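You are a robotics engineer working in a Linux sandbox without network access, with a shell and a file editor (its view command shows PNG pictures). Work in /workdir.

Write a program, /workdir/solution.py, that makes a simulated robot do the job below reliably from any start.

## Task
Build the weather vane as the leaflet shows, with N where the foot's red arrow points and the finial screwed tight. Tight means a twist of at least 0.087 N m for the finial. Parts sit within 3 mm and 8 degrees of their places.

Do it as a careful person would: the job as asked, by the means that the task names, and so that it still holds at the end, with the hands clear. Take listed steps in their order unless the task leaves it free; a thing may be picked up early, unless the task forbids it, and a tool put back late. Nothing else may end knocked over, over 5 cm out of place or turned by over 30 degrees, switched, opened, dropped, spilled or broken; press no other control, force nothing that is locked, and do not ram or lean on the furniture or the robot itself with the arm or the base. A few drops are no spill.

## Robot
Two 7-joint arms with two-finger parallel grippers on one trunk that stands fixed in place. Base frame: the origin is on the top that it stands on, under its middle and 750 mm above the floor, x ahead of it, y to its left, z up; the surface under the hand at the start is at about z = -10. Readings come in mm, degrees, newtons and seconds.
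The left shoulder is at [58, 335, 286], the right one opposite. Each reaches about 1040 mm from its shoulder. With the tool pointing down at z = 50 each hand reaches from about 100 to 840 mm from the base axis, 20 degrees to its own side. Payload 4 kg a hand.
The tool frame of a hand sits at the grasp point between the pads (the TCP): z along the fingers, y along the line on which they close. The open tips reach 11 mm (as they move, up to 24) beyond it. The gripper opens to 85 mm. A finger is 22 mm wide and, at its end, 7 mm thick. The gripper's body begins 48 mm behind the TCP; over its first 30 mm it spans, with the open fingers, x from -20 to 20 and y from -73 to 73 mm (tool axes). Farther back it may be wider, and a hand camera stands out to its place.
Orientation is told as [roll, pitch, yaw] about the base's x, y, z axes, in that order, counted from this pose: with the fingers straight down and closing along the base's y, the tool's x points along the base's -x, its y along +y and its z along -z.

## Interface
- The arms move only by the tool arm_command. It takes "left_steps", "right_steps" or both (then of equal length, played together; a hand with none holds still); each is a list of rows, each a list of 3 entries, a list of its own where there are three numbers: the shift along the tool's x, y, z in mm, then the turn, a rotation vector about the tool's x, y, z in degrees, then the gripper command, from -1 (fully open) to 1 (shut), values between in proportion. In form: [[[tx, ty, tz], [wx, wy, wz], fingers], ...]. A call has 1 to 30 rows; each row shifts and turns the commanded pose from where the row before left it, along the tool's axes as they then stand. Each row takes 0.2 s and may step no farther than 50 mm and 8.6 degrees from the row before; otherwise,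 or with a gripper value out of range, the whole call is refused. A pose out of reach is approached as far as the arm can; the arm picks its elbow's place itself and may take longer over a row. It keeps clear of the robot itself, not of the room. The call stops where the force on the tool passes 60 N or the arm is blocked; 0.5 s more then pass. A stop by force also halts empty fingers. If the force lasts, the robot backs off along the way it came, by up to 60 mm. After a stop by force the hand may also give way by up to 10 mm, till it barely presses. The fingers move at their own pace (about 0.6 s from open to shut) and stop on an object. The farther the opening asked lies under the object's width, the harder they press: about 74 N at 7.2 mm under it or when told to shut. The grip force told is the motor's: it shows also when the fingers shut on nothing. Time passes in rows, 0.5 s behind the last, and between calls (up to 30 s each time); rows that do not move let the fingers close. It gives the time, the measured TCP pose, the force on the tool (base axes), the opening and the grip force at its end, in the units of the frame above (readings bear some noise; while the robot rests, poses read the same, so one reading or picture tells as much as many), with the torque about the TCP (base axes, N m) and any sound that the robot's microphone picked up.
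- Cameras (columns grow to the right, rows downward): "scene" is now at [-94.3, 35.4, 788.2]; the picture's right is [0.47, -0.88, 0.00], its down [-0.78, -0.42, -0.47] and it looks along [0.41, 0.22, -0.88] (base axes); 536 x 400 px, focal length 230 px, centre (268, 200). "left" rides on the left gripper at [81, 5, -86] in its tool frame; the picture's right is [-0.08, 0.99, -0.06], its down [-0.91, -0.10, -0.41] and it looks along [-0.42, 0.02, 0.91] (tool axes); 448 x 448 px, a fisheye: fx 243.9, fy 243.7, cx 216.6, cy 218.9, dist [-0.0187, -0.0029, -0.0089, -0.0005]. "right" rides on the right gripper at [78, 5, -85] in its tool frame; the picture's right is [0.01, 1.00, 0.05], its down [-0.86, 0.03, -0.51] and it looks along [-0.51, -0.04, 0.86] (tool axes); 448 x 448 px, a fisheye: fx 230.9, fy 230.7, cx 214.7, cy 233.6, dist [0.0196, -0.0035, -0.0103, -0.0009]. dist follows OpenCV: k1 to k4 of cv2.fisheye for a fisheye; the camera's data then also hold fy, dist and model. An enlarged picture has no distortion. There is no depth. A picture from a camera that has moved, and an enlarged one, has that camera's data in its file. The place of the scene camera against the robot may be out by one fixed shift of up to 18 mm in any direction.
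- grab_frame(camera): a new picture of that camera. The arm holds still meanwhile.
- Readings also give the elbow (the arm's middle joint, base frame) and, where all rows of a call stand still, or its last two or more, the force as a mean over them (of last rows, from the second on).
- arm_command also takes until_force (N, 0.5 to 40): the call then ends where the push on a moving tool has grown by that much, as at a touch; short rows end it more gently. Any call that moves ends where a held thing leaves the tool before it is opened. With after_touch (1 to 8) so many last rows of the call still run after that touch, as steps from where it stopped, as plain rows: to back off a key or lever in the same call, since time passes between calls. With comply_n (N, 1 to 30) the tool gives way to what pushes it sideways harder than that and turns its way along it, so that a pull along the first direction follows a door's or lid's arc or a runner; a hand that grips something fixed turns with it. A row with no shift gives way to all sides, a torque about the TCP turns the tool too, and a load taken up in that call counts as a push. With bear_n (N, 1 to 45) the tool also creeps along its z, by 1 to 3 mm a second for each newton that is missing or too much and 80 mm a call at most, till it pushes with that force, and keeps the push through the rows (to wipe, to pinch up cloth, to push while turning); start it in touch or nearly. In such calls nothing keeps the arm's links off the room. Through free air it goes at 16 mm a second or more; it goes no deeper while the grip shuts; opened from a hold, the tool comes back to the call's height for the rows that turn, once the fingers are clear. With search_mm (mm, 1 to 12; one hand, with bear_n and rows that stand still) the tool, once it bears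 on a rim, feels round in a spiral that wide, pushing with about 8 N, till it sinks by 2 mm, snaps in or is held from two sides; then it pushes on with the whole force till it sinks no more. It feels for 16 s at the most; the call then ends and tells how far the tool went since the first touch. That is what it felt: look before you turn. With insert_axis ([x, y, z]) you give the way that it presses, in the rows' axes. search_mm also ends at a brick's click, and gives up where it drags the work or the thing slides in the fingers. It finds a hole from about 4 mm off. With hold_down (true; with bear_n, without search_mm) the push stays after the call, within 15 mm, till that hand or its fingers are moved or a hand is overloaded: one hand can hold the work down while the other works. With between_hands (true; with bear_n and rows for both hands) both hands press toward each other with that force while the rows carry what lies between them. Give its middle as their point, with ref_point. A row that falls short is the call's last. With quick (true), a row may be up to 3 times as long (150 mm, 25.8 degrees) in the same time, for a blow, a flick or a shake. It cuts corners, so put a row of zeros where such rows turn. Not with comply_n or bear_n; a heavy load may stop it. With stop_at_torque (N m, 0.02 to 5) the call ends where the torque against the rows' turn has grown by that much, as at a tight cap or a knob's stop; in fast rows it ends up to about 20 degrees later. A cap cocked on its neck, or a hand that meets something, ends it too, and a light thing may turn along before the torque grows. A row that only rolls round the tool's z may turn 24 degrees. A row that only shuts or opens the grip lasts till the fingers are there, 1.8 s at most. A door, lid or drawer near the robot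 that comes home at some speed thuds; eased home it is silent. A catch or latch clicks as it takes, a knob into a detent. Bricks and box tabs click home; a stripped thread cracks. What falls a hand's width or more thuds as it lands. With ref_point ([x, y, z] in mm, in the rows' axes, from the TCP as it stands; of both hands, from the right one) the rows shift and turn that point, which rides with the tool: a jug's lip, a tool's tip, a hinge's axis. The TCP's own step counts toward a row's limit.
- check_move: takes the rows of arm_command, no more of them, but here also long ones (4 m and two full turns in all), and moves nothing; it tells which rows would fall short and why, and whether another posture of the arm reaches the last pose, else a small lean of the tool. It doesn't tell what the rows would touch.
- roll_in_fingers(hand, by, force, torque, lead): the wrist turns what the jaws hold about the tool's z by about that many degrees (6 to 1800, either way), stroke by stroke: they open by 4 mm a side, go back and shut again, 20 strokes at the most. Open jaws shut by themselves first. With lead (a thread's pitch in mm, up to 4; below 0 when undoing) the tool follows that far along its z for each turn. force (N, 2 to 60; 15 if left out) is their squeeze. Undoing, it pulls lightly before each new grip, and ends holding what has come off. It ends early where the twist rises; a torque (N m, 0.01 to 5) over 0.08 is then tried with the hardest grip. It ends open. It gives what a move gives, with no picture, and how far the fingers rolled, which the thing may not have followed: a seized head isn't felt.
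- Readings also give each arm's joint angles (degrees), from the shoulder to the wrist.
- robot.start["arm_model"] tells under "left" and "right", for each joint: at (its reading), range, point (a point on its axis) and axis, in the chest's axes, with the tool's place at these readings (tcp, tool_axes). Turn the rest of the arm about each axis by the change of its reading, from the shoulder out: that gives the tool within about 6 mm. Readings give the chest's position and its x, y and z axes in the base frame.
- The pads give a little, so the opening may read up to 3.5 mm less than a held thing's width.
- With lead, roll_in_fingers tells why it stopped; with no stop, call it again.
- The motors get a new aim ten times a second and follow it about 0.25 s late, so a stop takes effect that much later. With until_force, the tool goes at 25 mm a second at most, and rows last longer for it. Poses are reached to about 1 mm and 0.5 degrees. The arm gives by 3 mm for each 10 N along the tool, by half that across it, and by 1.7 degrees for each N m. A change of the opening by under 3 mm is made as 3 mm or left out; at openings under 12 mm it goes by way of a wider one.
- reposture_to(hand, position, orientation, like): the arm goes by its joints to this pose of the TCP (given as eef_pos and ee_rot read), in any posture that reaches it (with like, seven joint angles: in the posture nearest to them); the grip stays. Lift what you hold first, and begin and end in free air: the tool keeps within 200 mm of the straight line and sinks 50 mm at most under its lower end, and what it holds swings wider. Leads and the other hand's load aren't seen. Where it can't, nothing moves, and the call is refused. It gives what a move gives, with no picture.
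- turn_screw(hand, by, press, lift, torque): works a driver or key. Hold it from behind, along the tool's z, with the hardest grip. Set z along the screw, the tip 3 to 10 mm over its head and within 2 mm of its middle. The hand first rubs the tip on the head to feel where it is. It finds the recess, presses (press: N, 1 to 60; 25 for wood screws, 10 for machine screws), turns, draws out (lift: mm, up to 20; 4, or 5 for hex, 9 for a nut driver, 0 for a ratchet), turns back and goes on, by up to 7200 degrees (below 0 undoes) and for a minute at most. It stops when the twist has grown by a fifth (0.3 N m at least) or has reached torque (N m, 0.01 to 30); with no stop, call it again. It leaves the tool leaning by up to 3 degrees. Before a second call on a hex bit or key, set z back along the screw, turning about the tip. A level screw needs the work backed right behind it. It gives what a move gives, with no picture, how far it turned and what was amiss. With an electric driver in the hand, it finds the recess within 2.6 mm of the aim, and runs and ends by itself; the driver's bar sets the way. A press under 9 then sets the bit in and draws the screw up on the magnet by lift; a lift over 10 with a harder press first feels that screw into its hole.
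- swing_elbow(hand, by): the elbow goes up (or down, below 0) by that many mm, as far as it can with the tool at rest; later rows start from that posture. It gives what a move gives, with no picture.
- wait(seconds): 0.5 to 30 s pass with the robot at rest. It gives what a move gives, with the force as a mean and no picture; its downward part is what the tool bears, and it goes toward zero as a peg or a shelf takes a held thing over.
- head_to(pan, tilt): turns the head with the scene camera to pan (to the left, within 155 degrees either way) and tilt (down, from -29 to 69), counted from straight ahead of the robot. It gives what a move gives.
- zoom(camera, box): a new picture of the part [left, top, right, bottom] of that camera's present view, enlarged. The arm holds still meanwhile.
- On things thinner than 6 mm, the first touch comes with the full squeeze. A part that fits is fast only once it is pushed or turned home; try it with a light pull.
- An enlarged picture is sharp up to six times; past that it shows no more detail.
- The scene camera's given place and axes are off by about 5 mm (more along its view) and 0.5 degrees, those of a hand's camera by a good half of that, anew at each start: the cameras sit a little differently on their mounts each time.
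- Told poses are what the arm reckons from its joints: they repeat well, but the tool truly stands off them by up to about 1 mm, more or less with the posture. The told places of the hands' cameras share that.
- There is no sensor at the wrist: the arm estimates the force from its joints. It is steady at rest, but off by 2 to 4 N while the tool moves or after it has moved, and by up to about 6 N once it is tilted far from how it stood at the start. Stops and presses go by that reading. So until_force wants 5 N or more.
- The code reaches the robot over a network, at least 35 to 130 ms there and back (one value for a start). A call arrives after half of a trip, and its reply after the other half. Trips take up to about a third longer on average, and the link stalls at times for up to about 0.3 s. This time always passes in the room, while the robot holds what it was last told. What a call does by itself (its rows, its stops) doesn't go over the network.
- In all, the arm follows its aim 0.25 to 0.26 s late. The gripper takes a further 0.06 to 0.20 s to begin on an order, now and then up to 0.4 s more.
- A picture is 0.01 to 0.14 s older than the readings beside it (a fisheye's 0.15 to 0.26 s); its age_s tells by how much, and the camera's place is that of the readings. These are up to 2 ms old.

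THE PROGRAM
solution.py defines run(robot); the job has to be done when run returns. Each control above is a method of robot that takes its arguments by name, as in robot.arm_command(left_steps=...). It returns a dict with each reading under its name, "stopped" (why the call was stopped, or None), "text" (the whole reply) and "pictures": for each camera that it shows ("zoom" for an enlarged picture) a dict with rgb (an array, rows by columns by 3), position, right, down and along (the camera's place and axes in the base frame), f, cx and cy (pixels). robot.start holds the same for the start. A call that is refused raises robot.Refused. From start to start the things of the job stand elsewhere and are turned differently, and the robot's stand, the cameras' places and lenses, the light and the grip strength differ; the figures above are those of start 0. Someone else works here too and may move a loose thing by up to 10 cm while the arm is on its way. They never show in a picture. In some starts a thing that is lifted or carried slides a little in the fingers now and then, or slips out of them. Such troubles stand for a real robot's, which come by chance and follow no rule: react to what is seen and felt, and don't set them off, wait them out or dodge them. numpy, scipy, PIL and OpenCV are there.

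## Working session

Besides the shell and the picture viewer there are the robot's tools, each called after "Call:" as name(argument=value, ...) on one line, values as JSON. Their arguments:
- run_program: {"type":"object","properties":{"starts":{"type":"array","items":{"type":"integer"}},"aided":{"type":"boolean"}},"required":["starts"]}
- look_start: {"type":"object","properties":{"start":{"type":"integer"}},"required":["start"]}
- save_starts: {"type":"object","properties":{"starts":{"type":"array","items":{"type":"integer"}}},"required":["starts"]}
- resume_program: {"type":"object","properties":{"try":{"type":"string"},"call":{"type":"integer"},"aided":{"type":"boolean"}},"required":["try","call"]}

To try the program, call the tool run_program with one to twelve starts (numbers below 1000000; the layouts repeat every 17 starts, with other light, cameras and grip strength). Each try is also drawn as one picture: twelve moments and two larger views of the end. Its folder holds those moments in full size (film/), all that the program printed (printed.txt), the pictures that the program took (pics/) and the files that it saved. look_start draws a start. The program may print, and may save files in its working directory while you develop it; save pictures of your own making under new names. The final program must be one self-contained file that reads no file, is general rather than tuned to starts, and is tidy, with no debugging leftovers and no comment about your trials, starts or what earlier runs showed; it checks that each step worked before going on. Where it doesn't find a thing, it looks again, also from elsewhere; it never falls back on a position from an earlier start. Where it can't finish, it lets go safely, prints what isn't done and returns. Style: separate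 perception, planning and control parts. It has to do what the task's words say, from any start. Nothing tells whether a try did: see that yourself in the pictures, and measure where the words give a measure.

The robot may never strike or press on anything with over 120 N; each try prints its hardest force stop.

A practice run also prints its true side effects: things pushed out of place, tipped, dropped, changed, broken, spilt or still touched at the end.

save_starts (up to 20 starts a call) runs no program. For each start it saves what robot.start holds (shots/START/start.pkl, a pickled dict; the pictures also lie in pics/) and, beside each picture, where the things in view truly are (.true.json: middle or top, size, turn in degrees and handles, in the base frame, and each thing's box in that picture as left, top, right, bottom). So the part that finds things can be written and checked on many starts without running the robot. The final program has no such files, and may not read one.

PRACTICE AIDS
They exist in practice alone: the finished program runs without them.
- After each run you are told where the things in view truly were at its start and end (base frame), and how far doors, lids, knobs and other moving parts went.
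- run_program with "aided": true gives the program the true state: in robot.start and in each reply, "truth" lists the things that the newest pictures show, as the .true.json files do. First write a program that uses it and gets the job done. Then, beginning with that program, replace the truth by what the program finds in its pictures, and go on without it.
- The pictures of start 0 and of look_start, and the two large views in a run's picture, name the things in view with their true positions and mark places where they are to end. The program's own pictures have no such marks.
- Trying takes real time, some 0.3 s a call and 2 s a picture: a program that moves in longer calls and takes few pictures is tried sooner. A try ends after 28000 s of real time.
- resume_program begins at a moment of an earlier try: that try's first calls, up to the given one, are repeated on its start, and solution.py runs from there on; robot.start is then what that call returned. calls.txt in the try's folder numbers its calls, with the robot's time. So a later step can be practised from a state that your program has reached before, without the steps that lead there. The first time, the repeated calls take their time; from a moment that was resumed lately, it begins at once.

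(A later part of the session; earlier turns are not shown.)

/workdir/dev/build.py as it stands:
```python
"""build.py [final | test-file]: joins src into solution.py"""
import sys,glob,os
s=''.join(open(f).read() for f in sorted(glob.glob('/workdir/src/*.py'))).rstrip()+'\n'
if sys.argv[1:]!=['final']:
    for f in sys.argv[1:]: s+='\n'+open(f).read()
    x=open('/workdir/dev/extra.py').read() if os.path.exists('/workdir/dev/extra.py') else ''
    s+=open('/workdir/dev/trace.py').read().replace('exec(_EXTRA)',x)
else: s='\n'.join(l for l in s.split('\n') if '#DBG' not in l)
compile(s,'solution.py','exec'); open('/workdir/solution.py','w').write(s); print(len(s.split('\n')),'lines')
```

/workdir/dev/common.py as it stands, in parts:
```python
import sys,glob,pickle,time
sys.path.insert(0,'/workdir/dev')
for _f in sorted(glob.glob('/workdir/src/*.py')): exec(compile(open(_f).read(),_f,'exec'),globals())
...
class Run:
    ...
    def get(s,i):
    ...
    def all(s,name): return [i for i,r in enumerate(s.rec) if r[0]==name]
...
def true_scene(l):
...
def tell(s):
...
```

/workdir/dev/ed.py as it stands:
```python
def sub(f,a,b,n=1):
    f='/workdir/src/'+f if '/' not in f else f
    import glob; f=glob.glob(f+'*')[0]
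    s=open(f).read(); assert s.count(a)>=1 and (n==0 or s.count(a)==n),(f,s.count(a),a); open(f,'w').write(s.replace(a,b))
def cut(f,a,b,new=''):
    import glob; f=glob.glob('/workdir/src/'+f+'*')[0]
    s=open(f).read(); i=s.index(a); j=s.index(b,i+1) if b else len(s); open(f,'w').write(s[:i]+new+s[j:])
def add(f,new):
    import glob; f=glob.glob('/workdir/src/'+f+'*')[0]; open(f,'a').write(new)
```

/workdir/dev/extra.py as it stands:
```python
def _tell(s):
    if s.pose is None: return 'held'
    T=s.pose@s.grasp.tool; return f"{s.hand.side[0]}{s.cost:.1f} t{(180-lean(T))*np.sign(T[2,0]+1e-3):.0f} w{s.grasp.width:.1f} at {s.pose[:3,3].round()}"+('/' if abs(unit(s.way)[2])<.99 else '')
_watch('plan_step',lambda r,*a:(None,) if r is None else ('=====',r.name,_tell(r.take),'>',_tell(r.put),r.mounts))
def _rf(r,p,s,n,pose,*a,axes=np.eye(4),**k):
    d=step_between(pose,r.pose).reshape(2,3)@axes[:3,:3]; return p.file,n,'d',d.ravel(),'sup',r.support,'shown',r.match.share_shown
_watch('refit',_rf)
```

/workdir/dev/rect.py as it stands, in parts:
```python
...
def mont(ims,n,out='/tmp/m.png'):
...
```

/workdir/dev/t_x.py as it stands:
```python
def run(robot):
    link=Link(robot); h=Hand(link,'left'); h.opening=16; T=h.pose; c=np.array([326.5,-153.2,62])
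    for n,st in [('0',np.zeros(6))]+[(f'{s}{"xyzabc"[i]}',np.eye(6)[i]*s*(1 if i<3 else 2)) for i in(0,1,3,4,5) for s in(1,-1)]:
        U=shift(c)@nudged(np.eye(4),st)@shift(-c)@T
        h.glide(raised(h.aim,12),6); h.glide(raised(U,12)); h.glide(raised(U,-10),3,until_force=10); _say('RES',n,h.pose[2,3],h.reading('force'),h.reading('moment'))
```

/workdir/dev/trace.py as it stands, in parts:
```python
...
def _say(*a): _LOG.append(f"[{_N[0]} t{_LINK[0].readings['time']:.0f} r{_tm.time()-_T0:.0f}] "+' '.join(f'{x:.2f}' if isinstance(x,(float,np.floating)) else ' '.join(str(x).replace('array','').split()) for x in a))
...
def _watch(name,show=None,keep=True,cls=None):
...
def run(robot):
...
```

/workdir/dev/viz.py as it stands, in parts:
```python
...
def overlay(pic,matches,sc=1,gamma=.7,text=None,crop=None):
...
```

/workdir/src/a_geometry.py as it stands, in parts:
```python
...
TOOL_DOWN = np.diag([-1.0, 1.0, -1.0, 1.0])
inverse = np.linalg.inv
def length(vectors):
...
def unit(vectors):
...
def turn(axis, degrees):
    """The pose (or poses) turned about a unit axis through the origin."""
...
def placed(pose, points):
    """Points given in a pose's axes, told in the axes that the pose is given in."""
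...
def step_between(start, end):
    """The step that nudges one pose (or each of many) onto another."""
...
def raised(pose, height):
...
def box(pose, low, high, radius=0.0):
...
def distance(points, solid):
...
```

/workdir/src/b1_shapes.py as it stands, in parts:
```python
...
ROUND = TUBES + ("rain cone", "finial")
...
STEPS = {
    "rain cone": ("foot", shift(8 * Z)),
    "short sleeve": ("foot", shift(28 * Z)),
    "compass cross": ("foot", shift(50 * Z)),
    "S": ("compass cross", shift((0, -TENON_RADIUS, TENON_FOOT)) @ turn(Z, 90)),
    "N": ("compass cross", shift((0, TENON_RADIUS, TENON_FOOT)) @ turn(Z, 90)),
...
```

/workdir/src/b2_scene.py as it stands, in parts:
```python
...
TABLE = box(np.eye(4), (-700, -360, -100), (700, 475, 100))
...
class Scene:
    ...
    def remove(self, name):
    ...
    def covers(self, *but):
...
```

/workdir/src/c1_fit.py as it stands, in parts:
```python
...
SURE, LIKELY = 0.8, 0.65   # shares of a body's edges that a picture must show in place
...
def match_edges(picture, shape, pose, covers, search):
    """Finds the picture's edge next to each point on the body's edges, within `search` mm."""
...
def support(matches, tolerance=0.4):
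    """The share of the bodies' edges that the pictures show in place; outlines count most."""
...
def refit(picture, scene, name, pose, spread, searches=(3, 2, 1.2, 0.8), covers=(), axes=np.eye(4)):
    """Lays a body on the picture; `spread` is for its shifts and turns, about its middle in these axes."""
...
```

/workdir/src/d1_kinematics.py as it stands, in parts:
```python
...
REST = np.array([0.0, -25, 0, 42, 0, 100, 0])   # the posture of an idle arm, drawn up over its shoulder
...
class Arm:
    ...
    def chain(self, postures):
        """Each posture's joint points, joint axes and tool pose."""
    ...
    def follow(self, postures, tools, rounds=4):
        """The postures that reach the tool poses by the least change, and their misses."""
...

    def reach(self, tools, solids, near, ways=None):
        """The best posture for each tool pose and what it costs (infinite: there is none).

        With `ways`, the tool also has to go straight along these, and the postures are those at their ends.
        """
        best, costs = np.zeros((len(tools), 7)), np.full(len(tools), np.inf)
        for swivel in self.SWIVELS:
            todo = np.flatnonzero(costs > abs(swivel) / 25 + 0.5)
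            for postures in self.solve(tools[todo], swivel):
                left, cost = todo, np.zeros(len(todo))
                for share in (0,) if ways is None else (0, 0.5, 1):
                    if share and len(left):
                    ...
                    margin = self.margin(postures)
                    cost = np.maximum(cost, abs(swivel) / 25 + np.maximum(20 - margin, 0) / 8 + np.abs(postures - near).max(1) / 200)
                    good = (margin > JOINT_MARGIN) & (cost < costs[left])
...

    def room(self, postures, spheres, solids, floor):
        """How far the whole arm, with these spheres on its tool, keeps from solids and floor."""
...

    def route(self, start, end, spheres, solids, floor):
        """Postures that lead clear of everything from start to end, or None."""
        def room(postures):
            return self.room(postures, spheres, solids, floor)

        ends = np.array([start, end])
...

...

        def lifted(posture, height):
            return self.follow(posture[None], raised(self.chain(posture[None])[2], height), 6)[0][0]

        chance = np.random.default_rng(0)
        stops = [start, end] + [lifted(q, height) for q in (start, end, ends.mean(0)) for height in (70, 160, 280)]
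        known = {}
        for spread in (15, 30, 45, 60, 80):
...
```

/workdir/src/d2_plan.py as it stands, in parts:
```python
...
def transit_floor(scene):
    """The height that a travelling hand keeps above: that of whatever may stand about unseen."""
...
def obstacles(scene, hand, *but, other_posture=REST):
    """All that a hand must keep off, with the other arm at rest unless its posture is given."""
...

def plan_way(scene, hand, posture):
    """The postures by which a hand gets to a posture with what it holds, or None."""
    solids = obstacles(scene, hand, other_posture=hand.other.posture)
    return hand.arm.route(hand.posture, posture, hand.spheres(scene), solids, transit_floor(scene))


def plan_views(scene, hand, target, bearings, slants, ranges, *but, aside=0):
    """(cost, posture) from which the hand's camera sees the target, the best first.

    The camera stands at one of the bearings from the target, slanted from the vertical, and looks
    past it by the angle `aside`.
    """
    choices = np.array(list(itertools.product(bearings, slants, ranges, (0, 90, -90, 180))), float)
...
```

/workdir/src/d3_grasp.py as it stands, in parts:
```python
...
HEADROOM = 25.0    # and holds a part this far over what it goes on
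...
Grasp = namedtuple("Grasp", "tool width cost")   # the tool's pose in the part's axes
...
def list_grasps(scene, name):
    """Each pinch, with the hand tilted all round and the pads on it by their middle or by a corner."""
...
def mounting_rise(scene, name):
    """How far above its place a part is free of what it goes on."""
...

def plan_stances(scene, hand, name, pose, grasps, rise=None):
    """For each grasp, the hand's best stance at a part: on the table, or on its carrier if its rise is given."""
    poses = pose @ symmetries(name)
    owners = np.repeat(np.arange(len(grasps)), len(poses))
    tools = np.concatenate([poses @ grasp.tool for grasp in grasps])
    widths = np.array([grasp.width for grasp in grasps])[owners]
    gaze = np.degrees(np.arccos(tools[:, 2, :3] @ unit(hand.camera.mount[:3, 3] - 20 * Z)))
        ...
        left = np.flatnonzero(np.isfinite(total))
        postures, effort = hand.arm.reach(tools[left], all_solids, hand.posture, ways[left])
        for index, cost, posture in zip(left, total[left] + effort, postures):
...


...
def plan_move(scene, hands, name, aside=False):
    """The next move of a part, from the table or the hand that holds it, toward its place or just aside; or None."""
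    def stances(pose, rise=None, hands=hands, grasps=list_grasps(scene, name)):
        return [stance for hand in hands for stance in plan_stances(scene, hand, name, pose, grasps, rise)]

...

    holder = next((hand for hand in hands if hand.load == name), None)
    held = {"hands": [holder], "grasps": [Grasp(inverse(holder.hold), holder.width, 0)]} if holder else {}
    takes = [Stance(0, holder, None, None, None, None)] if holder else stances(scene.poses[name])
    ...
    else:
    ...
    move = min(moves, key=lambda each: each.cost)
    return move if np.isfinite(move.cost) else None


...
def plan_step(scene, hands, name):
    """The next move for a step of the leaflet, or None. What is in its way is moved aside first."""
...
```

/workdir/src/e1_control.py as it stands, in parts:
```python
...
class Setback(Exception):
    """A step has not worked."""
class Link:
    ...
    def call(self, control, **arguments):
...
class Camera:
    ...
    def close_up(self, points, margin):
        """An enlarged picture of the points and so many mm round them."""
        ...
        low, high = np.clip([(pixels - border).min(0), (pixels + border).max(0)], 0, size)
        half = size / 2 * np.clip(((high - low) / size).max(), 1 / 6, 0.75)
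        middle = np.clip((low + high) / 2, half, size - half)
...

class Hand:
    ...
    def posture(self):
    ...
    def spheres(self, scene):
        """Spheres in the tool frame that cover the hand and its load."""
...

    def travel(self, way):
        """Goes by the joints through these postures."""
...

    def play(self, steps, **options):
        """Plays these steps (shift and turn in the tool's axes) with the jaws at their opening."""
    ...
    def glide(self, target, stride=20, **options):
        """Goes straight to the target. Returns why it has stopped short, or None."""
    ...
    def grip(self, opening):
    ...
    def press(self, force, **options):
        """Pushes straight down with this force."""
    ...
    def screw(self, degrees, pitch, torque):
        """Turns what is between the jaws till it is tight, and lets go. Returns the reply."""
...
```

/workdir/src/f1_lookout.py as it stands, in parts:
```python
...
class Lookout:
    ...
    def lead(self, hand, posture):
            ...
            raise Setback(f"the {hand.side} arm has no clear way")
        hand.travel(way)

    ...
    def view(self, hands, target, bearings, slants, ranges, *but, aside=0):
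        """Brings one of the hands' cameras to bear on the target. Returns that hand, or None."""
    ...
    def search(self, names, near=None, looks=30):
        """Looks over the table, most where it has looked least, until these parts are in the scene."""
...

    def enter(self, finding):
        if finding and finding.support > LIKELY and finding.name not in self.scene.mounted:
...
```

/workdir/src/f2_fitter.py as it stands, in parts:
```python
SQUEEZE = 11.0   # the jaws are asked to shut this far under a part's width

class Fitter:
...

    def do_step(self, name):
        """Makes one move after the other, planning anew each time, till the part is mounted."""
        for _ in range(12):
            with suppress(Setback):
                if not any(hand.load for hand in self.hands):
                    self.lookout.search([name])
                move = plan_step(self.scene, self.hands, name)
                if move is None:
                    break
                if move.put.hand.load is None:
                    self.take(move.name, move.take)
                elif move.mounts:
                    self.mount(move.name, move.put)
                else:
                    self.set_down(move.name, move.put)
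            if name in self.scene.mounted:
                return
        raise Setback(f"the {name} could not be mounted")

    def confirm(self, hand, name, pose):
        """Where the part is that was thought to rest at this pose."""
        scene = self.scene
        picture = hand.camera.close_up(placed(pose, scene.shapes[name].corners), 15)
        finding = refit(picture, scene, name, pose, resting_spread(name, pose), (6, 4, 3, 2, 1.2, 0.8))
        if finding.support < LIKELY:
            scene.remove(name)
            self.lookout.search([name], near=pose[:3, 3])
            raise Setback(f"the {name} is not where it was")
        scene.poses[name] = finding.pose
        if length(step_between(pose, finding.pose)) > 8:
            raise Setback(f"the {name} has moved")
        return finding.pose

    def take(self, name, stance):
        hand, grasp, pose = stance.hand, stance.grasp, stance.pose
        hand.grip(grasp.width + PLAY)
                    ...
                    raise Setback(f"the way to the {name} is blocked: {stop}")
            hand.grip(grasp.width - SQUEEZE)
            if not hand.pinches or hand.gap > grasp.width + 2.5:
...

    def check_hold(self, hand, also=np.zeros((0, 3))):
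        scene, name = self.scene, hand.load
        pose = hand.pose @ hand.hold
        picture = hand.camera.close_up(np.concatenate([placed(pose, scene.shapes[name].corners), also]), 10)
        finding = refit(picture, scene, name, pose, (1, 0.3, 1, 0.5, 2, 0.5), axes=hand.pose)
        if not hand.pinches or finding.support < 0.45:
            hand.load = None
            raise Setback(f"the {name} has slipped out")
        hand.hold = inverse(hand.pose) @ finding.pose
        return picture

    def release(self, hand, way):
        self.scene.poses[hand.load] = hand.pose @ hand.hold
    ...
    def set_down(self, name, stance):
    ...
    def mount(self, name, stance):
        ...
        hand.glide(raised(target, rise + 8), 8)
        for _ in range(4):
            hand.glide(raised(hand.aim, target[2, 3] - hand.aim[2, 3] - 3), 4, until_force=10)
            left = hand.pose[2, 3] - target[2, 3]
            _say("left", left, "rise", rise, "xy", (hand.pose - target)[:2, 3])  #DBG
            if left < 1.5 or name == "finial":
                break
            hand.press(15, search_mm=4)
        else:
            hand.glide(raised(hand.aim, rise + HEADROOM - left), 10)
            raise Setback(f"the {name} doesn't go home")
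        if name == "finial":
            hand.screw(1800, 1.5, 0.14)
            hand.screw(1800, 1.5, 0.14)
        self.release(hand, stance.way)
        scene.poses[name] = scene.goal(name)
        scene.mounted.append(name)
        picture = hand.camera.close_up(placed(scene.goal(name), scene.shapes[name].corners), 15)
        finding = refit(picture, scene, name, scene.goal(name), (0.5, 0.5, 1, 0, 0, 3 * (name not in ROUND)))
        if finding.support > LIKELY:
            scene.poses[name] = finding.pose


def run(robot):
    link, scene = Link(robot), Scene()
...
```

View /workdir/runs/017_start4/film.png

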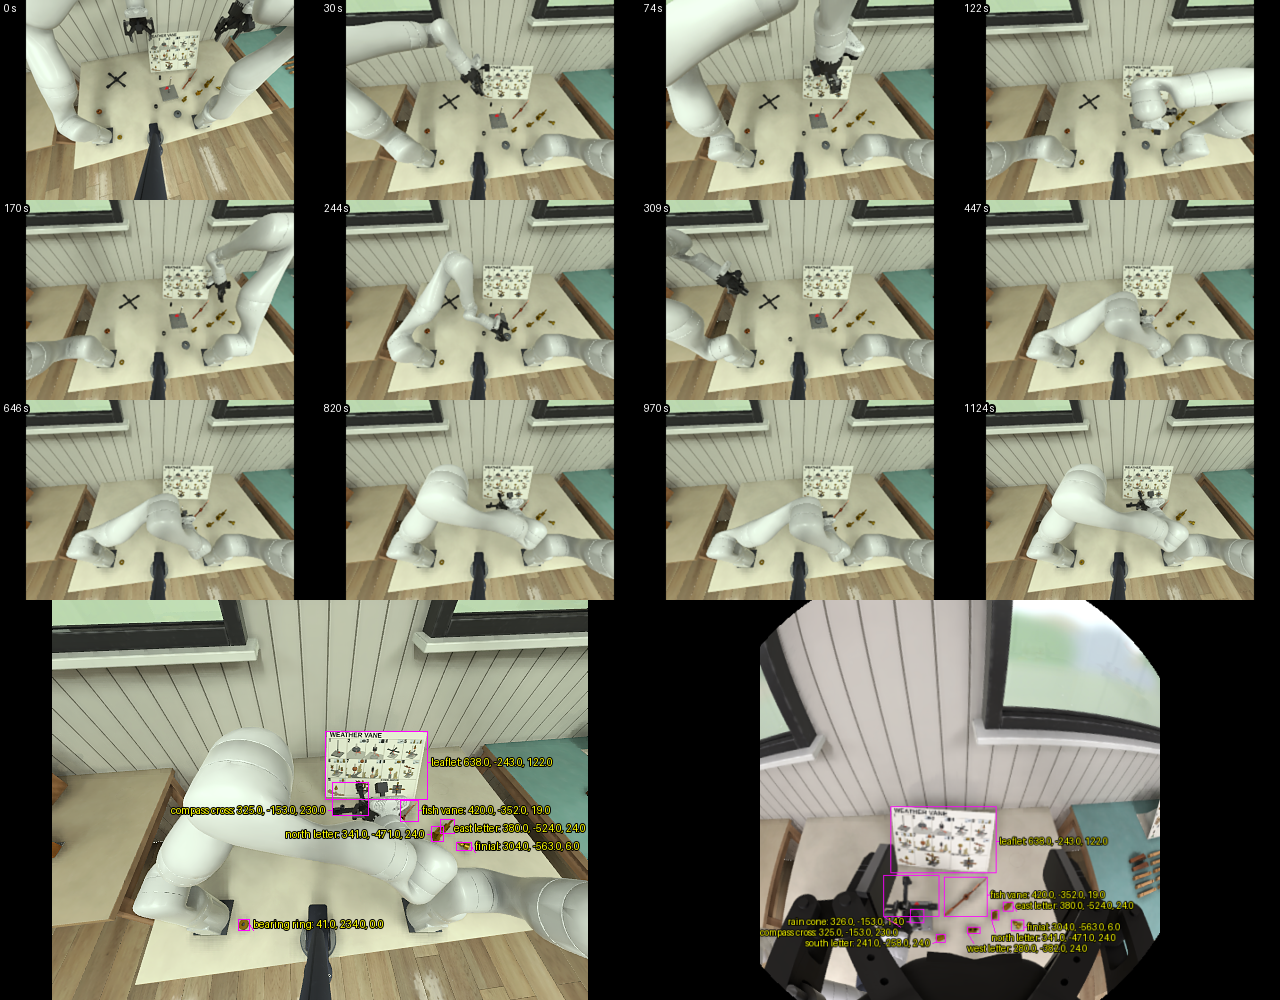

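```bash
cd /workdir && cat > /tmp/e.py <<'EOF'
import sys; sys.path.insert(0,'/workdir/dev')
from ed import *
add('c2','''def measure_hold(picture, scene, name, tool, hold, squash):
    """Finds a held part, which may have slid down between the pads, or be squashed by them to that share."""
    squashing = tool @ np.diag([1, squash, 1, 1]) @ inverse(tool)
    findings = []
    for slide in (0, 5, 10, -5):
        pose = raised(tool @ hold, -slide)
        finding = refit(picture, scene, name, squashing @ pose, (2, 0.3, 2, 0.5, 3, 0.5), (4, 3, 2, 1.2, 0.8), axes=tool)
        findings.append(finding._replace(pose=finding.pose @ inverse(squashing @ pose) @ pose))
    return max(findings, key=lambda f: f.support - length(step_between(tool @ hold, f.pose)) / 300)


''')
sub('e1','1 / 6, 0.75)','1 / 6, 0.5)')
EOF
python3 /tmp/e.py; cat > /tmp/t.py <<'EOF'
exec(open('/workdir/dev/common.py').read())
R=Run(17); ims=[]
for i in R.all('refit'):
    a,k,r=R.get(i)
    if 'axes' not in k: continue
    pic,sc,name,pose=a[:4]; T=k['axes']
    for sq in ((47.5/54.9,49/54.9,) if name=='rain cone' else (1,)):
        f=measure_hold(pic,sc,name,T,inverse(T)@pose,sq)
        print(i,pic.file,name,'old',round(r.support,2),'new',round(f.support,2),step_between(pose,f.pose))
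        if name=='rain cone' and i!=106: ims.append(overlay(pic,[f.match],crop=380))
mont(ims,3)
EOF
python3 /tmp/t.py
```

```text
103 p67 rain cone old 0.47 new 0.9 [-0.35  0.01  0.16 -0.12  0.2  -0.14]
103 p67 rain cone old 0.47 new 0.79 [-0.73 -0.25 -2.17 -0.09  0.07 -0.08]
106 p68 rain cone old 0.4 new 0.42 [ 0.17  0.25  5.35  0.75 -0.63  0.01]
106 p68 rain cone old 0.4 new 0.41 [ 0.03  0.07  4.82  0.71 -0.58  0.  ]
130 p82 rain cone old 0.48 new 0.9 [-0.56 -0.65  0.58 -0.54  0.18 -0.12]
130 p82 rain cone old 0.48 new 0.91 [-0.62 -0.97 -0.79 -0.36  0.08 -0.09]
132 p83 rain cone old 0.62 new 0.92 [-0.13  0.37  1.05 -0.05  0.07 -0.13]
132 p83 rain cone old 0.62 new 0.93 [-0.15  0.05 -0.42  0.08 -0.01 -0.1 ]
138 p87 short sleeve old 0.95 new 0.96 [ 0.46  0.37  0.88 -0.5   0.84 -0.  ]
141 p88 short sleeve old 0.45 new 0.44 [-0.65 -0.79  0.23  0.21 -0.18 -0.  ]
170 p104 short sleeve old 0.96 new 0.96 [-0.18  0.27  0.83 -0.18  0.82 -0.  ]
172 p105 short sleeve old 0.95 new 0.96 [ 0.09 -0.2   1.7  -0.75  0.71  0.  ]
178 p109 compass cross old 0.42 new 0.42 [ 0.03  0.05 -0.23  0.17 -0.16 -0.06]
201 p122 compass cross old 0.89 new 0.9 [ 0.29  0.02 -0.51 -0.12  0.03 -0.16]
203 p123 compass cross old 0.88 new 0.87 [ 0.46 -0.1  -0.25 -0.05 -0.1  -0.08]
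206 p124 compass cross old 0.76 new 0.86 [-1.33 -0.1  -5.18 -0.17  1.96  0.13]
209 p125 compass cross old 0.74 new 0.83 [-0.81 -0.18 -4.72 -0.3   2.27  0.02]
212 p126 compass cross old 0.73 new 0.86 [ 0.44 -0.02 -4.37 -0.22  1.82  0.02]
215 p127 compass cross old 0.77 new 0.86 [ 0.69  0.01 -4.27 -0.17  1.46 -0.04]
218 p128 compass cross old 0.77 new 0.85 [ 0.9   0.   -4.18 -0.22  1.55 -0.01]
221 p129 compass cross old 0.77 new 0.85 [ 0.16 -0.02 -4.28 -0.31  2.76  0.12]
224 p130 compass cross old 0.77 new 0.85 [ 0.29 -0.07 -5.41 -0.22  1.62  0.01]
227 p131 compass cross old 0.76 new 0.86 [ 0.72  0.12 -5.05 -0.07  1.67  0.01]
230 p132 compass cross old 0.53 new 0.84 [ -1.82  -0.22 -10.04  -0.19   1.27   0.02]
```

```bash
cd /workdir && cat > /tmp/e.py <<'EOF'
import sys; sys.path.insert(0,'/workdir/dev')
from ed import *
cut('c2','def measure_hold',None,'''def measure_hold(picture, scene, name, tool, hold, squash):
    """Finds a held part, which may have slid or pivoted between the pads, and be squashed by them to that share."""
    squashing = tool @ np.diag([1, squash, 1, 1]) @ inverse(tool)

    def fitted(slide, spread):
        pose = raised(tool @ hold, -slide)
        finding = refit(picture, scene, name, squashing @ pose, spread, (4, 3, 2, 1.2, 0.8), axes=tool)
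        return finding._replace(pose=finding.pose @ inverse(squashing @ pose) @ pose)

    kept = fitted(0, (0.5, 0.2, 0.5, 0.2, 0.4, 0.2))
    slid = max((fitted(slide, (2, 0.2, 2, 0.2, 3, 0.2)) for slide in (0, 5, 10, -5)), key=lambda f: f.support)
    return slid if slid.support > kept.support + 0.04 else kept


def find_on_carrier(picture, scene, name, rise):
    """Finds a part at its place, or caught on its way down there from the height `rise`."""
    shape, goal = scene.shapes[name], scene.goal(name)
    yaws = {"fish vane": range(0, 360, 6), "compass cross": range(-42, 45, 6)}.get(name, [0])
    poses = [raised(goal, height) @ turn(Z, yaw) for height in np.arange(0, rise + 3, 5) for yaw in yaws]
    spread = 0.5, 0.5, 3, 1, 1, 4 * (name not in ROUND)
    home = refit(picture, scene, name, goal, spread)
    if home.support > SURE:
        return home
    poses.sort(key=lambda pose: -support([match_edges(picture, shape, pose, scene.covers(name), 3)], 3))
    return max([home] + [refit(picture, scene, name, pose, spread, (4, 3, 2, 1.2, 0.8)) for pose in poses[:8]], key=merit)


''')
sub('f1','''    def enter(self, finding):''','''    def inspect(self, name):
        """Looks from the side at a part on its carrier, and enters where it is. Returns whether it was found."""
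        scene, rise = self.scene, mounting_rise(self.scene, name)
        corners = placed(scene.goal(name), scene.shapes[name].corners)
        bearings = np.arange(0, 360, 15)
        for _ in range(3):
            hand = self.view(self.hands, corners.mean(0), bearings, (60, 50, 70), (240, 300, 380), name, "foot", *scene.mounted)
            if hand is None:
                break
            picture = hand.camera.close_up([corners, corners + rise * Z], 10)
            finding = find_on_carrier(picture, scene, name, rise)
            if finding.support > LIKELY:
                scene.poses[name] = finding.pose
                return True
            bearings = bearings[turn(Z, bearings)[:, :2, 0] @ unit((picture.eye - corners.mean(0))[:2]) < 0.85]
        return False

    def enter(self, finding):''')
cut('f2','    def do_step','    def confirm','''    def do_step(self, name):
        """Makes one move after the other, planning anew each time, till the part is mounted."""
        for _ in range(14):
            with suppress(Setback):
                self.track_down(name)
                move = plan_step(self.scene, self.hands, name)
                if move is None:
                    break
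                if move.put.hand.load is None:
                    self.take(move.name, move.take)
                elif move.mounts:
                    self.mount(move.name, move.put)
                else:
                    self.set_down(move.name, move.put)
            if name in self.scene.mounted:
                return
        raise Setback(f"the {name} could not be mounted")

    def track_down(self, name):
        """Finds this part and any that has slipped out of a hand, unless their places are known."""
        scene = self.scene
        for hand in self.hands:
            if hand.load and hand.pinches:
                return
            if hand.load:
                scene.last_seen[hand.load], hand.load = hand.pose @ hand.hold, None
        for lost, pose in scene.last_seen.items():
            if lost not in scene.poses and STEPS[lost][0] in ["foot"] + scene.mounted:
                if length((pose - scene.goal(lost))[:2, 3]) < 40:
                    self.lookout.inspect(lost)
                    if lost in scene.poses: scene.mounted.append(lost)
            self.lookout.search([lost], near=pose[:3, 3] * [1, 1, 0])
        self.lookout.search([name])

''')
sub('f2','hand.grip(grasp.width - SQUEEZE)','hand.grip(grasp.width - (SOFT_SQUEEZE if name == "rain cone" else SQUEEZE))')
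sub('f2',"""SQUEEZE = 11.0   # the jaws are asked to shut this far under a part's width""","""SQUEEZE, SOFT_SQUEEZE = 11.0, 6.0   # the jaws are asked to shut this far under a part's width; the rain cone gives""")
cut('f2','    def check_hold','    def release','''    def check_hold(self, hand, also=np.zeros((0, 3))):
        scene, name = self.scene, hand.load
        if not hand.pinches:
            raise Setback(f"the {name} has slipped out")
        picture = hand.camera.close_up(np.concatenate([placed(hand.pose @ hand.hold, scene.shapes[name].corners), also]), 14)
        squash = hand.gap / hand.width if name == "rain cone" else 1
        finding = measure_hold(picture, scene, name, hand.pose, hand.hold, squash)
        if finding.support > 0.55:
            hand.hold = inverse(hand.pose) @ finding.pose
        return picture

''')
cut('f2','        for _ in range(4):\n            hand.glide(raised(hand.aim, target','def run(','''        for _ in range(4):
            hand.glide(raised(hand.aim, target[2, 3] - hand.aim[2, 3] - 4), 4, until_force=10)
            left = hand.pose[2, 3] - target[2, 3]
            _say("left", left, "rise", rise, "xy", (hand.pose - target)[:2, 3])  #DBG
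            if hand.pinches: self.check_hold(hand)
            left = (hand.pose @ hand.hold - stance.pose)[2, 3]
            _say("left", left)  #DBG
            if left < 3 or name == "finial" or not hand.pinches:
                break
            hand.press(15, search_mm=4)
        else:
            hand.glide(raised(hand.aim, rise + HEADROOM - left), 10)
            raise Setback(f"the {name} doesn't go home")
        if name == "finial":
            hand.screw(1800, 1.5, 0.14)
            hand.screw(1800, 1.5, 0.14)
        self.release(hand, stance.way)
        scene.poses[name] = scene.goal(name)
        scene.mounted.append(name)
        self.lookout.inspect(name)


''')
EOF
python3 /tmp/e.py; cat >> dev/extra.py <<'EOF'
def _mh(r,p,s,n,T,H,sq):
    d=step_between(T@H,r.pose); return p.file,n,'dw',d[:3],'rt',d[3:]@T[:3,:3],'sup',r.support,'sh',r.match.share_shown
_watch('measure_hold',_mh)
_watch('find_on_carrier',lambda r,p,s,n,*a:(p.file,n,'off',step_between(s.goal(n),r.pose),'sup',r.support,'sh',r.match.share_shown))
EOF
python3 dev/build.py
```

```text
1750 lines
```

Call:
run_program(starts=[0,1])

```text
start 0: the program ran to its end; ended at 207 s after 138 calls; force stops 0; side effects: wv cone is still touched; picture: runs/020_start0/film.png
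truly, at the start (base frame, mm): rain cone middle [311.0, 738.0, 1.0], turned -103.0 degrees; short sleeve middle [475.0, 684.0, 2.0], turned 147.0 degrees; compass cross middle [285.0, 452.0, 4.0], turned -41.0 degrees; copper ball middle [314.0, 150.0, 6.0], turned -40.0 degrees; long sleeve middle [469.0, 471.0, 11.0], turned -106.0 degrees; bearing ring middle [291.0, 671.0, -5.0], turned 109.0 degrees; fish vane middle [287.0, 13.0, 14.0], turned -39.0 degrees; north letter middle [455.0, 158.0, 20.0], turned 102.0 degrees; east letter middle [461.0, 308.0, 20.0], turned 112.0 degrees; south letter middle [255.0, -66.0, 20.0], turned -80.0 degrees; west letter middle [90.0, 68.0, 20.0], turned 168.0 degrees; finial middle [127.0, -36.0, 1.0], turned 127.0 degrees; leaflet middle [621.0, 167.0, 120.0], turned -105.0 degrees
truly, at the end (base frame, mm): rain cone middle [262.0, 328.0, 816.0], turned -58.0 degrees; short sleeve middle [475.0, 684.0, 2.0], turned 147.0 degrees; compass cross middle [285.0, 452.0, 4.0], turned -41.0 degrees; copper ball middle [314.0, 150.0, 6.0], turned -40.0 degrees; long sleeve middle [469.0, 471.0, 11.0], turned -106.0 degrees; bearing ring middle [291.0, 671.0, -5.0], turned 109.0 degrees; fish vane middle [287.0, 13.0, 14.0], turned -39.0 degrees; north letter middle [455.0, 158.0, 20.0], turned 102.0 degrees; east letter middle [461.0, 308.0, 20.0], turned 112.0 degrees; south letter middle [255.0, -66.0, 20.0], turned -80.0 degrees; west letter middle [90.0, 68.0, 20.0], turned 168.0 degrees; finial middle [127.0, -36.0, 1.0], turned 127.0 degrees
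Not done: the rain cone could not be mounted
setbacks 14 [137 t196 r152] SETBACK

start 1: the program ran to its end; ended at 220 s after 130 calls; force stops 0; side effects: wv cone is still touched; picture: runs/020_start1/film.png
truly, at the start (base frame, mm): rain cone middle [234.0, 320.0, 6.0], turned 47.0 degrees; short sleeve middle [495.0, 223.0, 7.0], turned -38.0 degrees; compass cross middle [576.0, 352.0, 9.0], turned -114.0 degrees; copper ball middle [670.0, 672.0, 11.0], turned 164.0 degrees; long sleeve middle [450.0, 135.0, 16.0], turned -127.0 degrees; bearing ring middle [543.0, 611.0, 0.0], turned 10.0 degrees; fish vane middle [325.0, 85.0, 19.0], turned 158.0 degrees; north letter middle [225.0, 186.0, 25.0], turned 74.0 degrees; east letter middle [331.0, 358.0, 25.0], turned 50.0 degrees; south letter middle [145.0, 281.0, 25.0], turned -146.0 degrees; west letter middle [84.0, -178.0, 25.0], turned -148.0 degrees; finial middle [102.0, 179.0, 6.0], turned -131.0 degrees; leaflet middle [597.0, -18.0, 128.0], turned -139.0 degrees
truly, at the end (base frame, mm): rain cone middle [260.0, -329.0, 816.0], turned -73.0 degrees; short sleeve middle [495.0, 223.0, 7.0], turned -38.0 degrees; compass cross middle [576.0, 352.0, 9.0], turned -114.0 degrees; copper ball middle [670.0, 672.0, 11.0], turned 164.0 degrees; long sleeve middle [450.0, 135.0, 16.0], turned -127.0 degrees; bearing ring middle [543.0, 611.0, 0.0], turned 10.0 degrees; fish vane middle [325.0, 85.0, 19.0], turned 158.0 degrees; north letter middle [225.0, 186.0, 25.0], turned 74.0 degrees; east letter middle [331.0, 358.0, 25.0], turned 50.0 degrees; south letter middle [145.0, 281.0, 25.0], turned -146.0 degrees; west letter middle [84.0, -178.0, 25.0], turned -148.0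 degrees; finial middle [102.0, 179.0, 6.0], turned -131.0 degrees
Not done: the rain cone could not be mounted
setbacks 1 [128 t208 r162] SETBACK
```

```bash
cd /workdir && W=400 dev/lg start0 | grep -v identify | head -22;  W=400 dev/lg start1 | grep -v identify | head -20
```

```text
[112] plan_step#78 ===== rain cone l1.5 t54 w53.8 at [312. 738. -9.] > l2.0 t54 w53.8 at [306. 282. -1.] True
[113]  l 1 [376.6 -31.9 126.9] F [-1.6 -2.2 0.7] gap 70.30 0.10  
[116]  l 1 [304.5 744.1 93.9] F [-1.9 -3.4 0.5] gap 70.30 0.20  
[117] refit#79 p54 rain cone d [-0.4 0.5 0. 0. 0. 0. ] sup 0.96 sh 1.00
[118]  l 11 u10 [304.6 744.3 42.0] F [0.8 -2.9 2.6] gap 70.30 0.00  
[119] refit#80 p55 rain cone d [-0. 0.1 0. 0. 0. 0. ] sup 0.96 sh 1.00
[120]  l 6 u10 [304.1 745.3 13.6] F [0.3 -2.4 1.6] gap 70.30 0.00  
[121]  l 1 [303.9 745.1 13.9] F [-0.5 -1.8 1.5] gap 52.10 32.30  
[122]  l 7 [303.9 745.3 93.4] F [-0.2 -2.5 0.2] gap 52.10 32.50  
[123] measure_hold#81 p56 rain cone dw [ 0.6 -0.7 0.1] rt [-0. 0.1 -0. ] sup 0.98 sh 0.93
[123] plan_step#82 ===== rain cone held > l1.5 t54 w53.8 at [306. 282. -1.] True
[125] SETBACK reposture_to was refused: it found no way there; nothing moved
[125] REFUSED reposture_to was refused: it found no way there; nothing moved
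[125] plan_step#83 ===== rain cone held > l1.6 t54 w53.8 at [306. 282. -1.] True
[126] SETBACK reposture_to was refused: it found no way there; nothing moved
[126] REFUSED reposture_to was refused: it found no way there; nothing moved
[126] plan_step#84 ===== rain cone held > l1.6 t54 w53.8 at [306. 282. -1.] True
[127] SETBACK reposture_to was refused: it found no way there; nothing moved
[127] REFUSED reposture_to was refused: it found no way there; nothing moved
[127] plan_step#85 ===== rain cone held > l1.6 t54 w53.8 at [306. 282. -1.] True
[128] SETBACK reposture_to was refused: it found no way there; nothing moved
[128] REFUSED reposture_to was refused: it found no way there; nothing moved
[115] plan_step#87 ===== rain cone r2.4 t54 w54.8 at [233. 319. -5.] > r1.8 t54 w54.8 at [377. 230. 4.] True
[116]  r 1 [249.7 -329.1 827.1] F [-0.8 3.1 -1.1] gap 71.30 0.10  
[121]  r 1 [238.0 311.3 98.3] F [-6.2 0.7 0.5] gap 71.30 0.10  
[122] refit#88 p58 rain cone d [0.8 0.4 0. 0. 0. 0. ] sup 0.80 sh 1.00
[123]  r 11 u10 [238.3 311.9 45.6] F [-5.6 1.5 0.1] gap 71.30 0.00  
[124] refit#89 p59 rain cone d [0.1 0.2 0. 0. 0. 0. ] sup 0.74 sh 1.00
[125]  r 6 u10 [238.2 312.4 18.0] F [-5.6 1.7 1.6] gap 71.30 0.00  
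[126]  r 1 [238.0 312.3 18.2] F [-5.7 1.2 2.3] gap 52.10 16.50  
[127]  r 7 [238.7 312.2 97.3] F [-5.7 0.8 -0.4] gap 52.10 16.60  
[128] measure_hold#90 p60 rain cone dw [ 0.4 -0.5 2.9] rt [0. 0.6 0. ] sup 0.95 sh 0.92
[128] plan_step#91 None
[128] SETBACK the rain cone could not be mounted
```

```bash
cd /workdir && cat > /tmp/t.py <<'EOF'
exec(open('/workdir/dev/common.py').read())
R=Run('runs/020_start1'); a,k,r=R.get(90); pic,sc,n,T,H,sq=a; print(sq)
for s in(.92,.94,.95,.96,.98,1):
    S=T@np.diag([1,s,1,1])@inverse(T); f=refit(pic,sc,n,S@T@H,(0.5, 0.2, 0.5, 0.2, 0.4, 0.2),axes=T); print(s,f.support,(f.pose-S@T@H)[:3,3])
R=Run('runs/020_start0'); a,k,r=R.get(83); sc,hs,n=a; h=r.put.hand
way=plan_way(sc,h,r.put.posture); print(h.posture,way)
for q in np.linspace(h.posture,way[0],8): T=h.arm.chain(q[None])[2][0]; print(T[:3,3],T[:3,2],h.arm.room(q[None],h.spheres(sc),obstacles(sc,h),transit_floor(sc)))
EOF
python3 /tmp/t.py; sed -n 122,128p runs/020_start0/calls.txt | cut -c1-300
```

```text
0.9513000626934127
0.92 0.43066318495338457 [ 0.08 -0.33  0.17]
0.94 0.4215292561637848 [ 0.11 -0.3   0.2 ]
0.95 0.46426566474745473 [ 0.12 -0.27  0.27]
0.96 0.6195090958777206 [ 0.16 -0.24  0.38]
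0.98 0.9687744767583508 [ 0.33 -0.12  0.55]
1 0.907205239676833 [ 0.24 -0.05  0.15]
[-84.5  47.5  -1.8  67.7 -39.2 101.2 133.1] [[-32.86  15.78   3.3  113.35 145.35 -95.02 -32.01]
 [-33.08  23.42   3.19 119.14 145.   -84.12 -24.16]]
[304.17 743.91 254.08] [ 0.57 -0.57 -0.59] [40.]
[248.44 812.86 153.38] [ 0.18 -0.22 -0.96] [40.]
[232.01 930.04 169.28] [-0.05  0.32 -0.95] [40.]
[339.91 996.13 259.42] [ 0.15  0.71 -0.69] [40.]
[518.38 909.31 333.2 ] [ 0.62  0.62 -0.47] [40.]
[616.75 675.91 337.84] [ 0.88  0.06 -0.48] [40.]
[531.19 423.34 303.36] [ 0.57 -0.56 -0.6 ] [40.]
[307.46 291.6  309.77] [-0.14 -0.79 -0.59] [40.]
122 194.0 s arm_command
123 194.1 s zoom
124 195.9 s reposture_to
125 206.6 s reposture_to
```

```bash
cd /workdir && cat > /tmp/e.py <<'EOF'
import sys; sys.path.insert(0,'/workdir/dev')
from ed import *
cut('c2','def measure_hold','def find_on_carrier','''def measure_hold(picture, scene, name, tool, hold, squashes):
    """Finds a held part. It may have slid or pivoted between the pads, and be squashed to one of these shares."""
    def fitted(squash, slide=0, spread=(0.5, 0.2, 0.5, 0.2, 0.4, 0.2)):
        pose = raised(tool @ hold, -slide)
        squashed = tool @ np.diag([1, squash, 1, 1]) @ inverse(tool) @ pose
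        finding = refit(picture, scene, name, squashed, spread, (4, 3, 2, 1.2, 0.8), axes=tool)
        return finding._replace(pose=finding.pose @ inverse(squashed) @ pose)

    kept, squash = max(((fitted(squash), squash) for squash in squashes), key=lambda pair: pair[0].support)
    slid = max((fitted(squash, slide, (2, 0.2, 2, 0.2, 3, 0.2)) for slide in (0, 5, 10, -5)), key=lambda f: f.support)
    return slid if slid.support > kept.support + 0.04 else kept


''')
sub('f2','''        squash = hand.gap / hand.width if name == "rain cone" else 1
        finding = measure_hold(picture, scene, name, hand.pose, hand.hold, squash)''','''        squashes = np.minimum((hand.gap + np.arange(0, 4, 0.7)) / hand.width, 1) if name == "rain cone" else [1]
        finding = measure_hold(picture, scene, name, hand.pose, hand.hold, squashes)''')
cut('e1','    def travel','    def play','''    def travel(self, posture):
        """Goes by the joints straight to a posture, in legs so short that the tool hardly swings out."""
        halfway = (self.posture + posture) / 2
        start, middle, tool = self.arm.chain(np.array([self.posture, halfway, posture]))[2]
        swing, span = (middle - (start + tool) / 2)[:3, 3], np.abs(posture - self.posture).max()
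        reply = None
        if span < 100 and length(swing) < 100 and swing[2] > -25:
            angles = Rotation.from_matrix((tool @ TOOL_DOWN)[:3, :3]).as_euler("xyz", degrees=True)
            with suppress(Setback):
                reply = self.link.call("reposture_to", hand=self.side, position=tool[:3, 3].tolist(),
                                       orientation=angles.tolist(), like=posture.tolist())
        if reply is None and span > 12:
            self.travel(halfway)
            return self.travel(posture)
        self.aim = self.pose
        if reply is None or reply["stopped"] or np.abs(posture - self.posture).max() > max(span / 3, 12):
            raise Setback(f"the {self.side} arm has not got on its way")
        self.aim = tool

''')
sub('f1','        hand.travel(way)','        for stop in way:\n            hand.travel(stop)')
# carrying: stay near in posture, and keep the load low over the table
sub('d1','def reach(self, tools, solids, near, ways=None):','def reach(self, tools, solids, near, ways=None, stiffness=1.0):')
sub('d1','''                    cost = np.maximum(cost, abs(swivel) / 25 + np.maximum(20 - margin, 0) / 8 + np.abs(postures - near).max(1) / 200)''','''                    change = stiffness * np.abs(postures - near).max(1)
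                    cost = np.maximum(cost, abs(swivel) / 25 + np.maximum(20 - margin, 0) / 8 + change / 200)''')
sub('d1','''        With `ways`, the tool''','''        `stiffness` weighs the change from the posture `near`.
        With `ways`, the tool''')
sub('d1','''    def route(self, start, end, spheres, solids, floor):
        """Postures that lead clear of everything from start to end, or None."""
        def room(postures):
            return self.room(postures, spheres, solids, floor)
''','''    def route(self, start, end, spheres, solids, floor, corridor):
        """Postures that lead clear of everything from start to end with the tool in the corridor, or None."""
        def room(postures):
            within = distance(self.chain(postures)[2][:, :3, 3], corridor) == 0
            return np.where(within, self.room(postures, spheres, solids, floor), -np.inf)
''')
cut('d2','def plan_way','def plan_views','''def plan_way(scene, hand, posture):
    """The postures by which a hand gets to a posture, or None. A load is kept as low and near as can be."""
    solids = obstacles(scene, hand, other_posture=hand.other.posture)
    axes = scene.poses.get("foot", np.eye(4))
    ends = placed(inverse(axes), hand.arm.chain(np.array([hand.posture, posture]))[2][:, :3, 3])
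    corridors = [box(axes, ends.min(0) - leeway, ends.max(0) + leeway) for leeway in (80, 180, 2000)[0 if hand.load else 2:]]
    ways = (hand.arm.route(hand.posture, posture, hand.spheres(scene), solids, transit_floor(scene), corridor)
            for corridor in corridors)
    return next((way for way in ways if way is not None), None)


''')
sub('d1','''        def lifted(posture, height):
            return self.follow(posture[None], raised(self.chain(posture[None])[2], height), 6)[0][0]

        chance = np.random.default_rng(0)
        stops = [start, end] + [lifted(q, height) for q in (start, end, ends.mean(0)) for height in (70, 160, 280)]
''','''        def lifted(share, height):
            """The posture part way along, with the tool brought over the straight line."""
            postures = np.array([start + share * (end - start), start, end])
            tool, first, last = self.chain(postures)[2]
            tool[:3, 3] = (first + share * (last - first))[:3, 3] + height * Z
            return self.follow(postures[:1], tool, 8)[0][0]

        chance = np.random.default_rng(0)
        stops = [start, end] + [lifted(*stop) for stop in itertools.product(np.linspace(0, 1, 5), (10, 65, 160, 280))]
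''')
sub('d3','def plan_stances(scene, hand, name, pose, grasps, rise=None):','def plan_stances(scene, hand, name, pose, grasps, rise=None, near=None):')
sub('d3','''on its carrier if its rise is given."""''','''on its carrier if its rise is given.

    `near` is the posture from or to which the part is carried.
    """
    near, stiffness = (hand.posture, 1) if near is None else (near, 3)''')
sub('d3','all_solids, hand.posture, ways[left])','all_solids, near, ways[left], stiffness)')
sub('d3','''    def stances(pose, rise=None, hands=hands, grasps=list_grasps(scene, name)):
        return [stance for hand in hands for stance in plan_stances(scene, hand, name, pose, grasps, rise)]''','''    def stances(pose, rise=None, hands=hands, grasps=list_grasps(scene, name), near=None):
        return [stance for hand in hands for stance in plan_stances(scene, hand, name, pose, grasps, rise, near)]''')
sub('d3','''    held = {"hands": [holder], "grasps": [Grasp(inverse(holder.hold), holder.width, 0)]} if holder else {}''','''    held = dict(hands=[holder], grasps=[Grasp(inverse(holder.hold), holder.width, 0)], near=holder.posture) if holder else {}''')
sub('d3','''    return move if np.isfinite(move.cost) else None''','''    if np.isinf(move.cost):
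        return None
    return move if holder else move._replace(
        take=stances(scene.poses[name], None, [move.take.hand], [move.take.grasp], move.put.posture)[0])''')
EOF
python3 /tmp/e.py; cat > dev/plan_all.py <<'EOF'
exec(open('/workdir/dev/common.py').read())
for l in map(int,sys.argv[1:]):
    sc,hs=true_scene(l); o=[]; t0=time.time()
    for n in STEPS:
        s=n.split()[0][:5]+':'; odd=False
        for i in range(6):
            if n not in sc.poses: s+='?'; break
            m=plan_step(sc,hs,n)
            if m is None: s+='NONE'; break
            h=m.take.hand; h.other.posture=REST.copy()
            if plan_way(sc,h,m.take.posture) is None: s+='NOWAY0'; odd=True
            h.posture=m.take.posture; h.load,h.hold,h.width=m.name,inverse(m.take.grasp.tool),m.take.grasp.width; sc.remove(m.name)
            m2=plan_step(sc,hs,n)
            if m2 is None: s+='NONE2'; m2=m; odd=True
            way=plan_way(sc,h,m2.put.posture)
            if way is None: w='NOWAY'; odd=True
            else:
                Q=np.concatenate([np.linspace(a,b,12) for a,b in zip([h.posture]+list(way),way)]); P=h.arm.chain(Q)[2][:,:3,3]
                edge=(TABLE.half-np.abs(placed(inverse(sc.poses['foot']@TABLE.pose),P)))[:,:2].min()
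                w=f'd{np.abs(h.posture-m2.put.posture).max():.0f} z{P[:,2].max():.0f} e{edge:.0f}'; odd|=P[:,2].max()>370 or edge<60
            s+=f'[{m.name[:5]+" " if m.name!=n else ""}{tell(m.take)}>{tell(m2.put)[1:]} {w}]'; sc.poses[m.name]=m2.put.pose; h.load=None; h.posture=m2.put.posture
            if m2.mounts: break
        if odd or m is None or i>(n=='finial') or m.cost>6.5 or len(sys.argv)<4: o.append(s)
        sc.poses[n]=sc.goal(n); sc.mounted.append(n)
    print(l,f'{time.time()-t0:.0f}s',*o,flush=True)
EOF
export OMP_NUM_THREADS=1; python3 dev/plan_all.py 0 1 2 3 4 5 6 7 8 > /tmp/a & python3 dev/plan_all.py 9 10 11 12 13 14 15 16 > /tmp/b; wait; cat /tmp/a /tmp/b
```

```text
Still running in the background as job /tmp/bash_jobs.1000/70a306ca2ede (pid 3977).
```

```bash
cat /tmp/a /tmp/b
```

```text
0 80s finia:[l4.9 t28/>1.4 t28 d85 z169 e187]NOWAY0[l3.7 t64*>3.9 t-45 d98 z170 e184][l0.9 t0>1.0 t0 d60 z251 e186]
1 69s finia:[l6.9 t64/*>3.9 t-45 d108 z396 e185][l0.7 t0>0.6 t0 d39 z315 e360]
2 64s S:[r0.6 t0>0.7 t0 d42 z142 e267][r4.6 t54*>3.5 t54 d135 z180 e264]
3 47s coppe:[l1.0 t27>1.5 t27 d56 z279 e58] long:NOWAY0[r3.5 t36>1.8 t36 NOWAY] finia:NOWAY0[r5.7 t64*>4.2 t-45 d126 z166 e196][l0.8 t0>0.8 t0 d53 z260 e206]
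4 45s
5 41s
6 53s compa:[W l1.5 t0>1.5 t0 d102 z196 e127][r1.3 t54>1.2 t54 d24 z308 e372] E:[r6.8 t45*>2.7 t45 d154 z327 e-1]
7 82s compa:[long  l2.5 t45>1.4 t45 d69 z182 e281][r1.2 t27>3.9 t27 d47 z497 e245] S:[l3.6 t45*>4.0 t45 d71 z178 e138] finia:NOWAY0[r3.8 t44/>1.0 t44 d43 z110 e281][r5.2 t64*>4.3 t-45 d133 z169 e213][r1.1 t0>1.1 t0 d72 z278 e271]
8 94s N:[r2.4 t45>1.5 t45 d73 z192 e209][l2.0 t-9>2.0 t-9 d130 z201 e261] finia:[l1.2 t-1>0.8 t-1 d50 z174 e210][r4.2 t64*>4.2 t-45 d127 z166 e132][r1.1 t0>1.1 t0 d72 z260 e119]
9 75s short:NOWAY0[r3.0 t54>1.1 t54 d36 z249 e142] N:[l2.4 t0>2.0 t0 d123 z408 e-183] finia:[r2.5 t-10>0.5 t-10 d23 z119 e134][l4.1 t64*>4.1 t-45 NOWAY][r1.2 t0>1.2 t0 NOWAY]
10 60s compa:[E l0.4 t9>0.5 t9 d25 z293 e193][l1.2 t27>3.6 t27 d45 z311 e364] beari:[l3.1 t36>1.3 t36 d69 z423 e135]
11 93s compa:[N l1.5 t0>0.8 t0 d56 z196 e248][W l1.0 t0>0.2 t0 d13 z141 e314][l1.4 t27>3.8 t27 d58 z262 e356] finia:[r4.8 t26>1.0 t26 d59 z173 e98][r4.8 t64*>4.3 t-45 d127 z166 e125][l1.0 t0>1.0 t0 d65 z315 e269]
12 47s finia:[r5.8 t64*>3.5 t-45 d80 z416 e76][r0.9 t0>0.9 t0 d57 z315 e360]
13 66s finia:[l0.4 t-1>0.4 t-1 d26 z119 e310][l4.5 t64*>3.8 t-45 d92 z167 e308][r0.9 t0>0.9 t0 d57 z278 e360]
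14 70s coppe:NOWAY0[r2.6 t45>2.1 t45 NOWAY] beari:[l5.8 t63/>1.3 t63 d35 z245 e315] finia:[r1.2 t17>1.3 t17 d82 z174 e106][l3.7 t64*>3.6 t-45 d87 z166 e98][r1.1 t0>1.1 t0 d71 z260 e122]
15 80s W:NOWAY0[r1.8 t9>2.6 t9 d112 z260 e193] finia:[l2.5 t-1>2.5 t-1 d169 z175 e328][l4.6 t64*>4.2 t-45 d126 z165 e325][l0.7 t0>0.6 t0 d42 z315 e336]
16 89s fish:[finia l1.1 t-8>1.1 t-8 d71 z185 e293][l2.5 t-9>2.4 t-9 d139 z282 e308] finia:[l1.4 t-8>0.7 t-8 d41 z119 e193][l4.3 t64*>4.2 t-45 d126 z214 e188][l0.8 t0>0.7 t0 d48 z278 e359]
```

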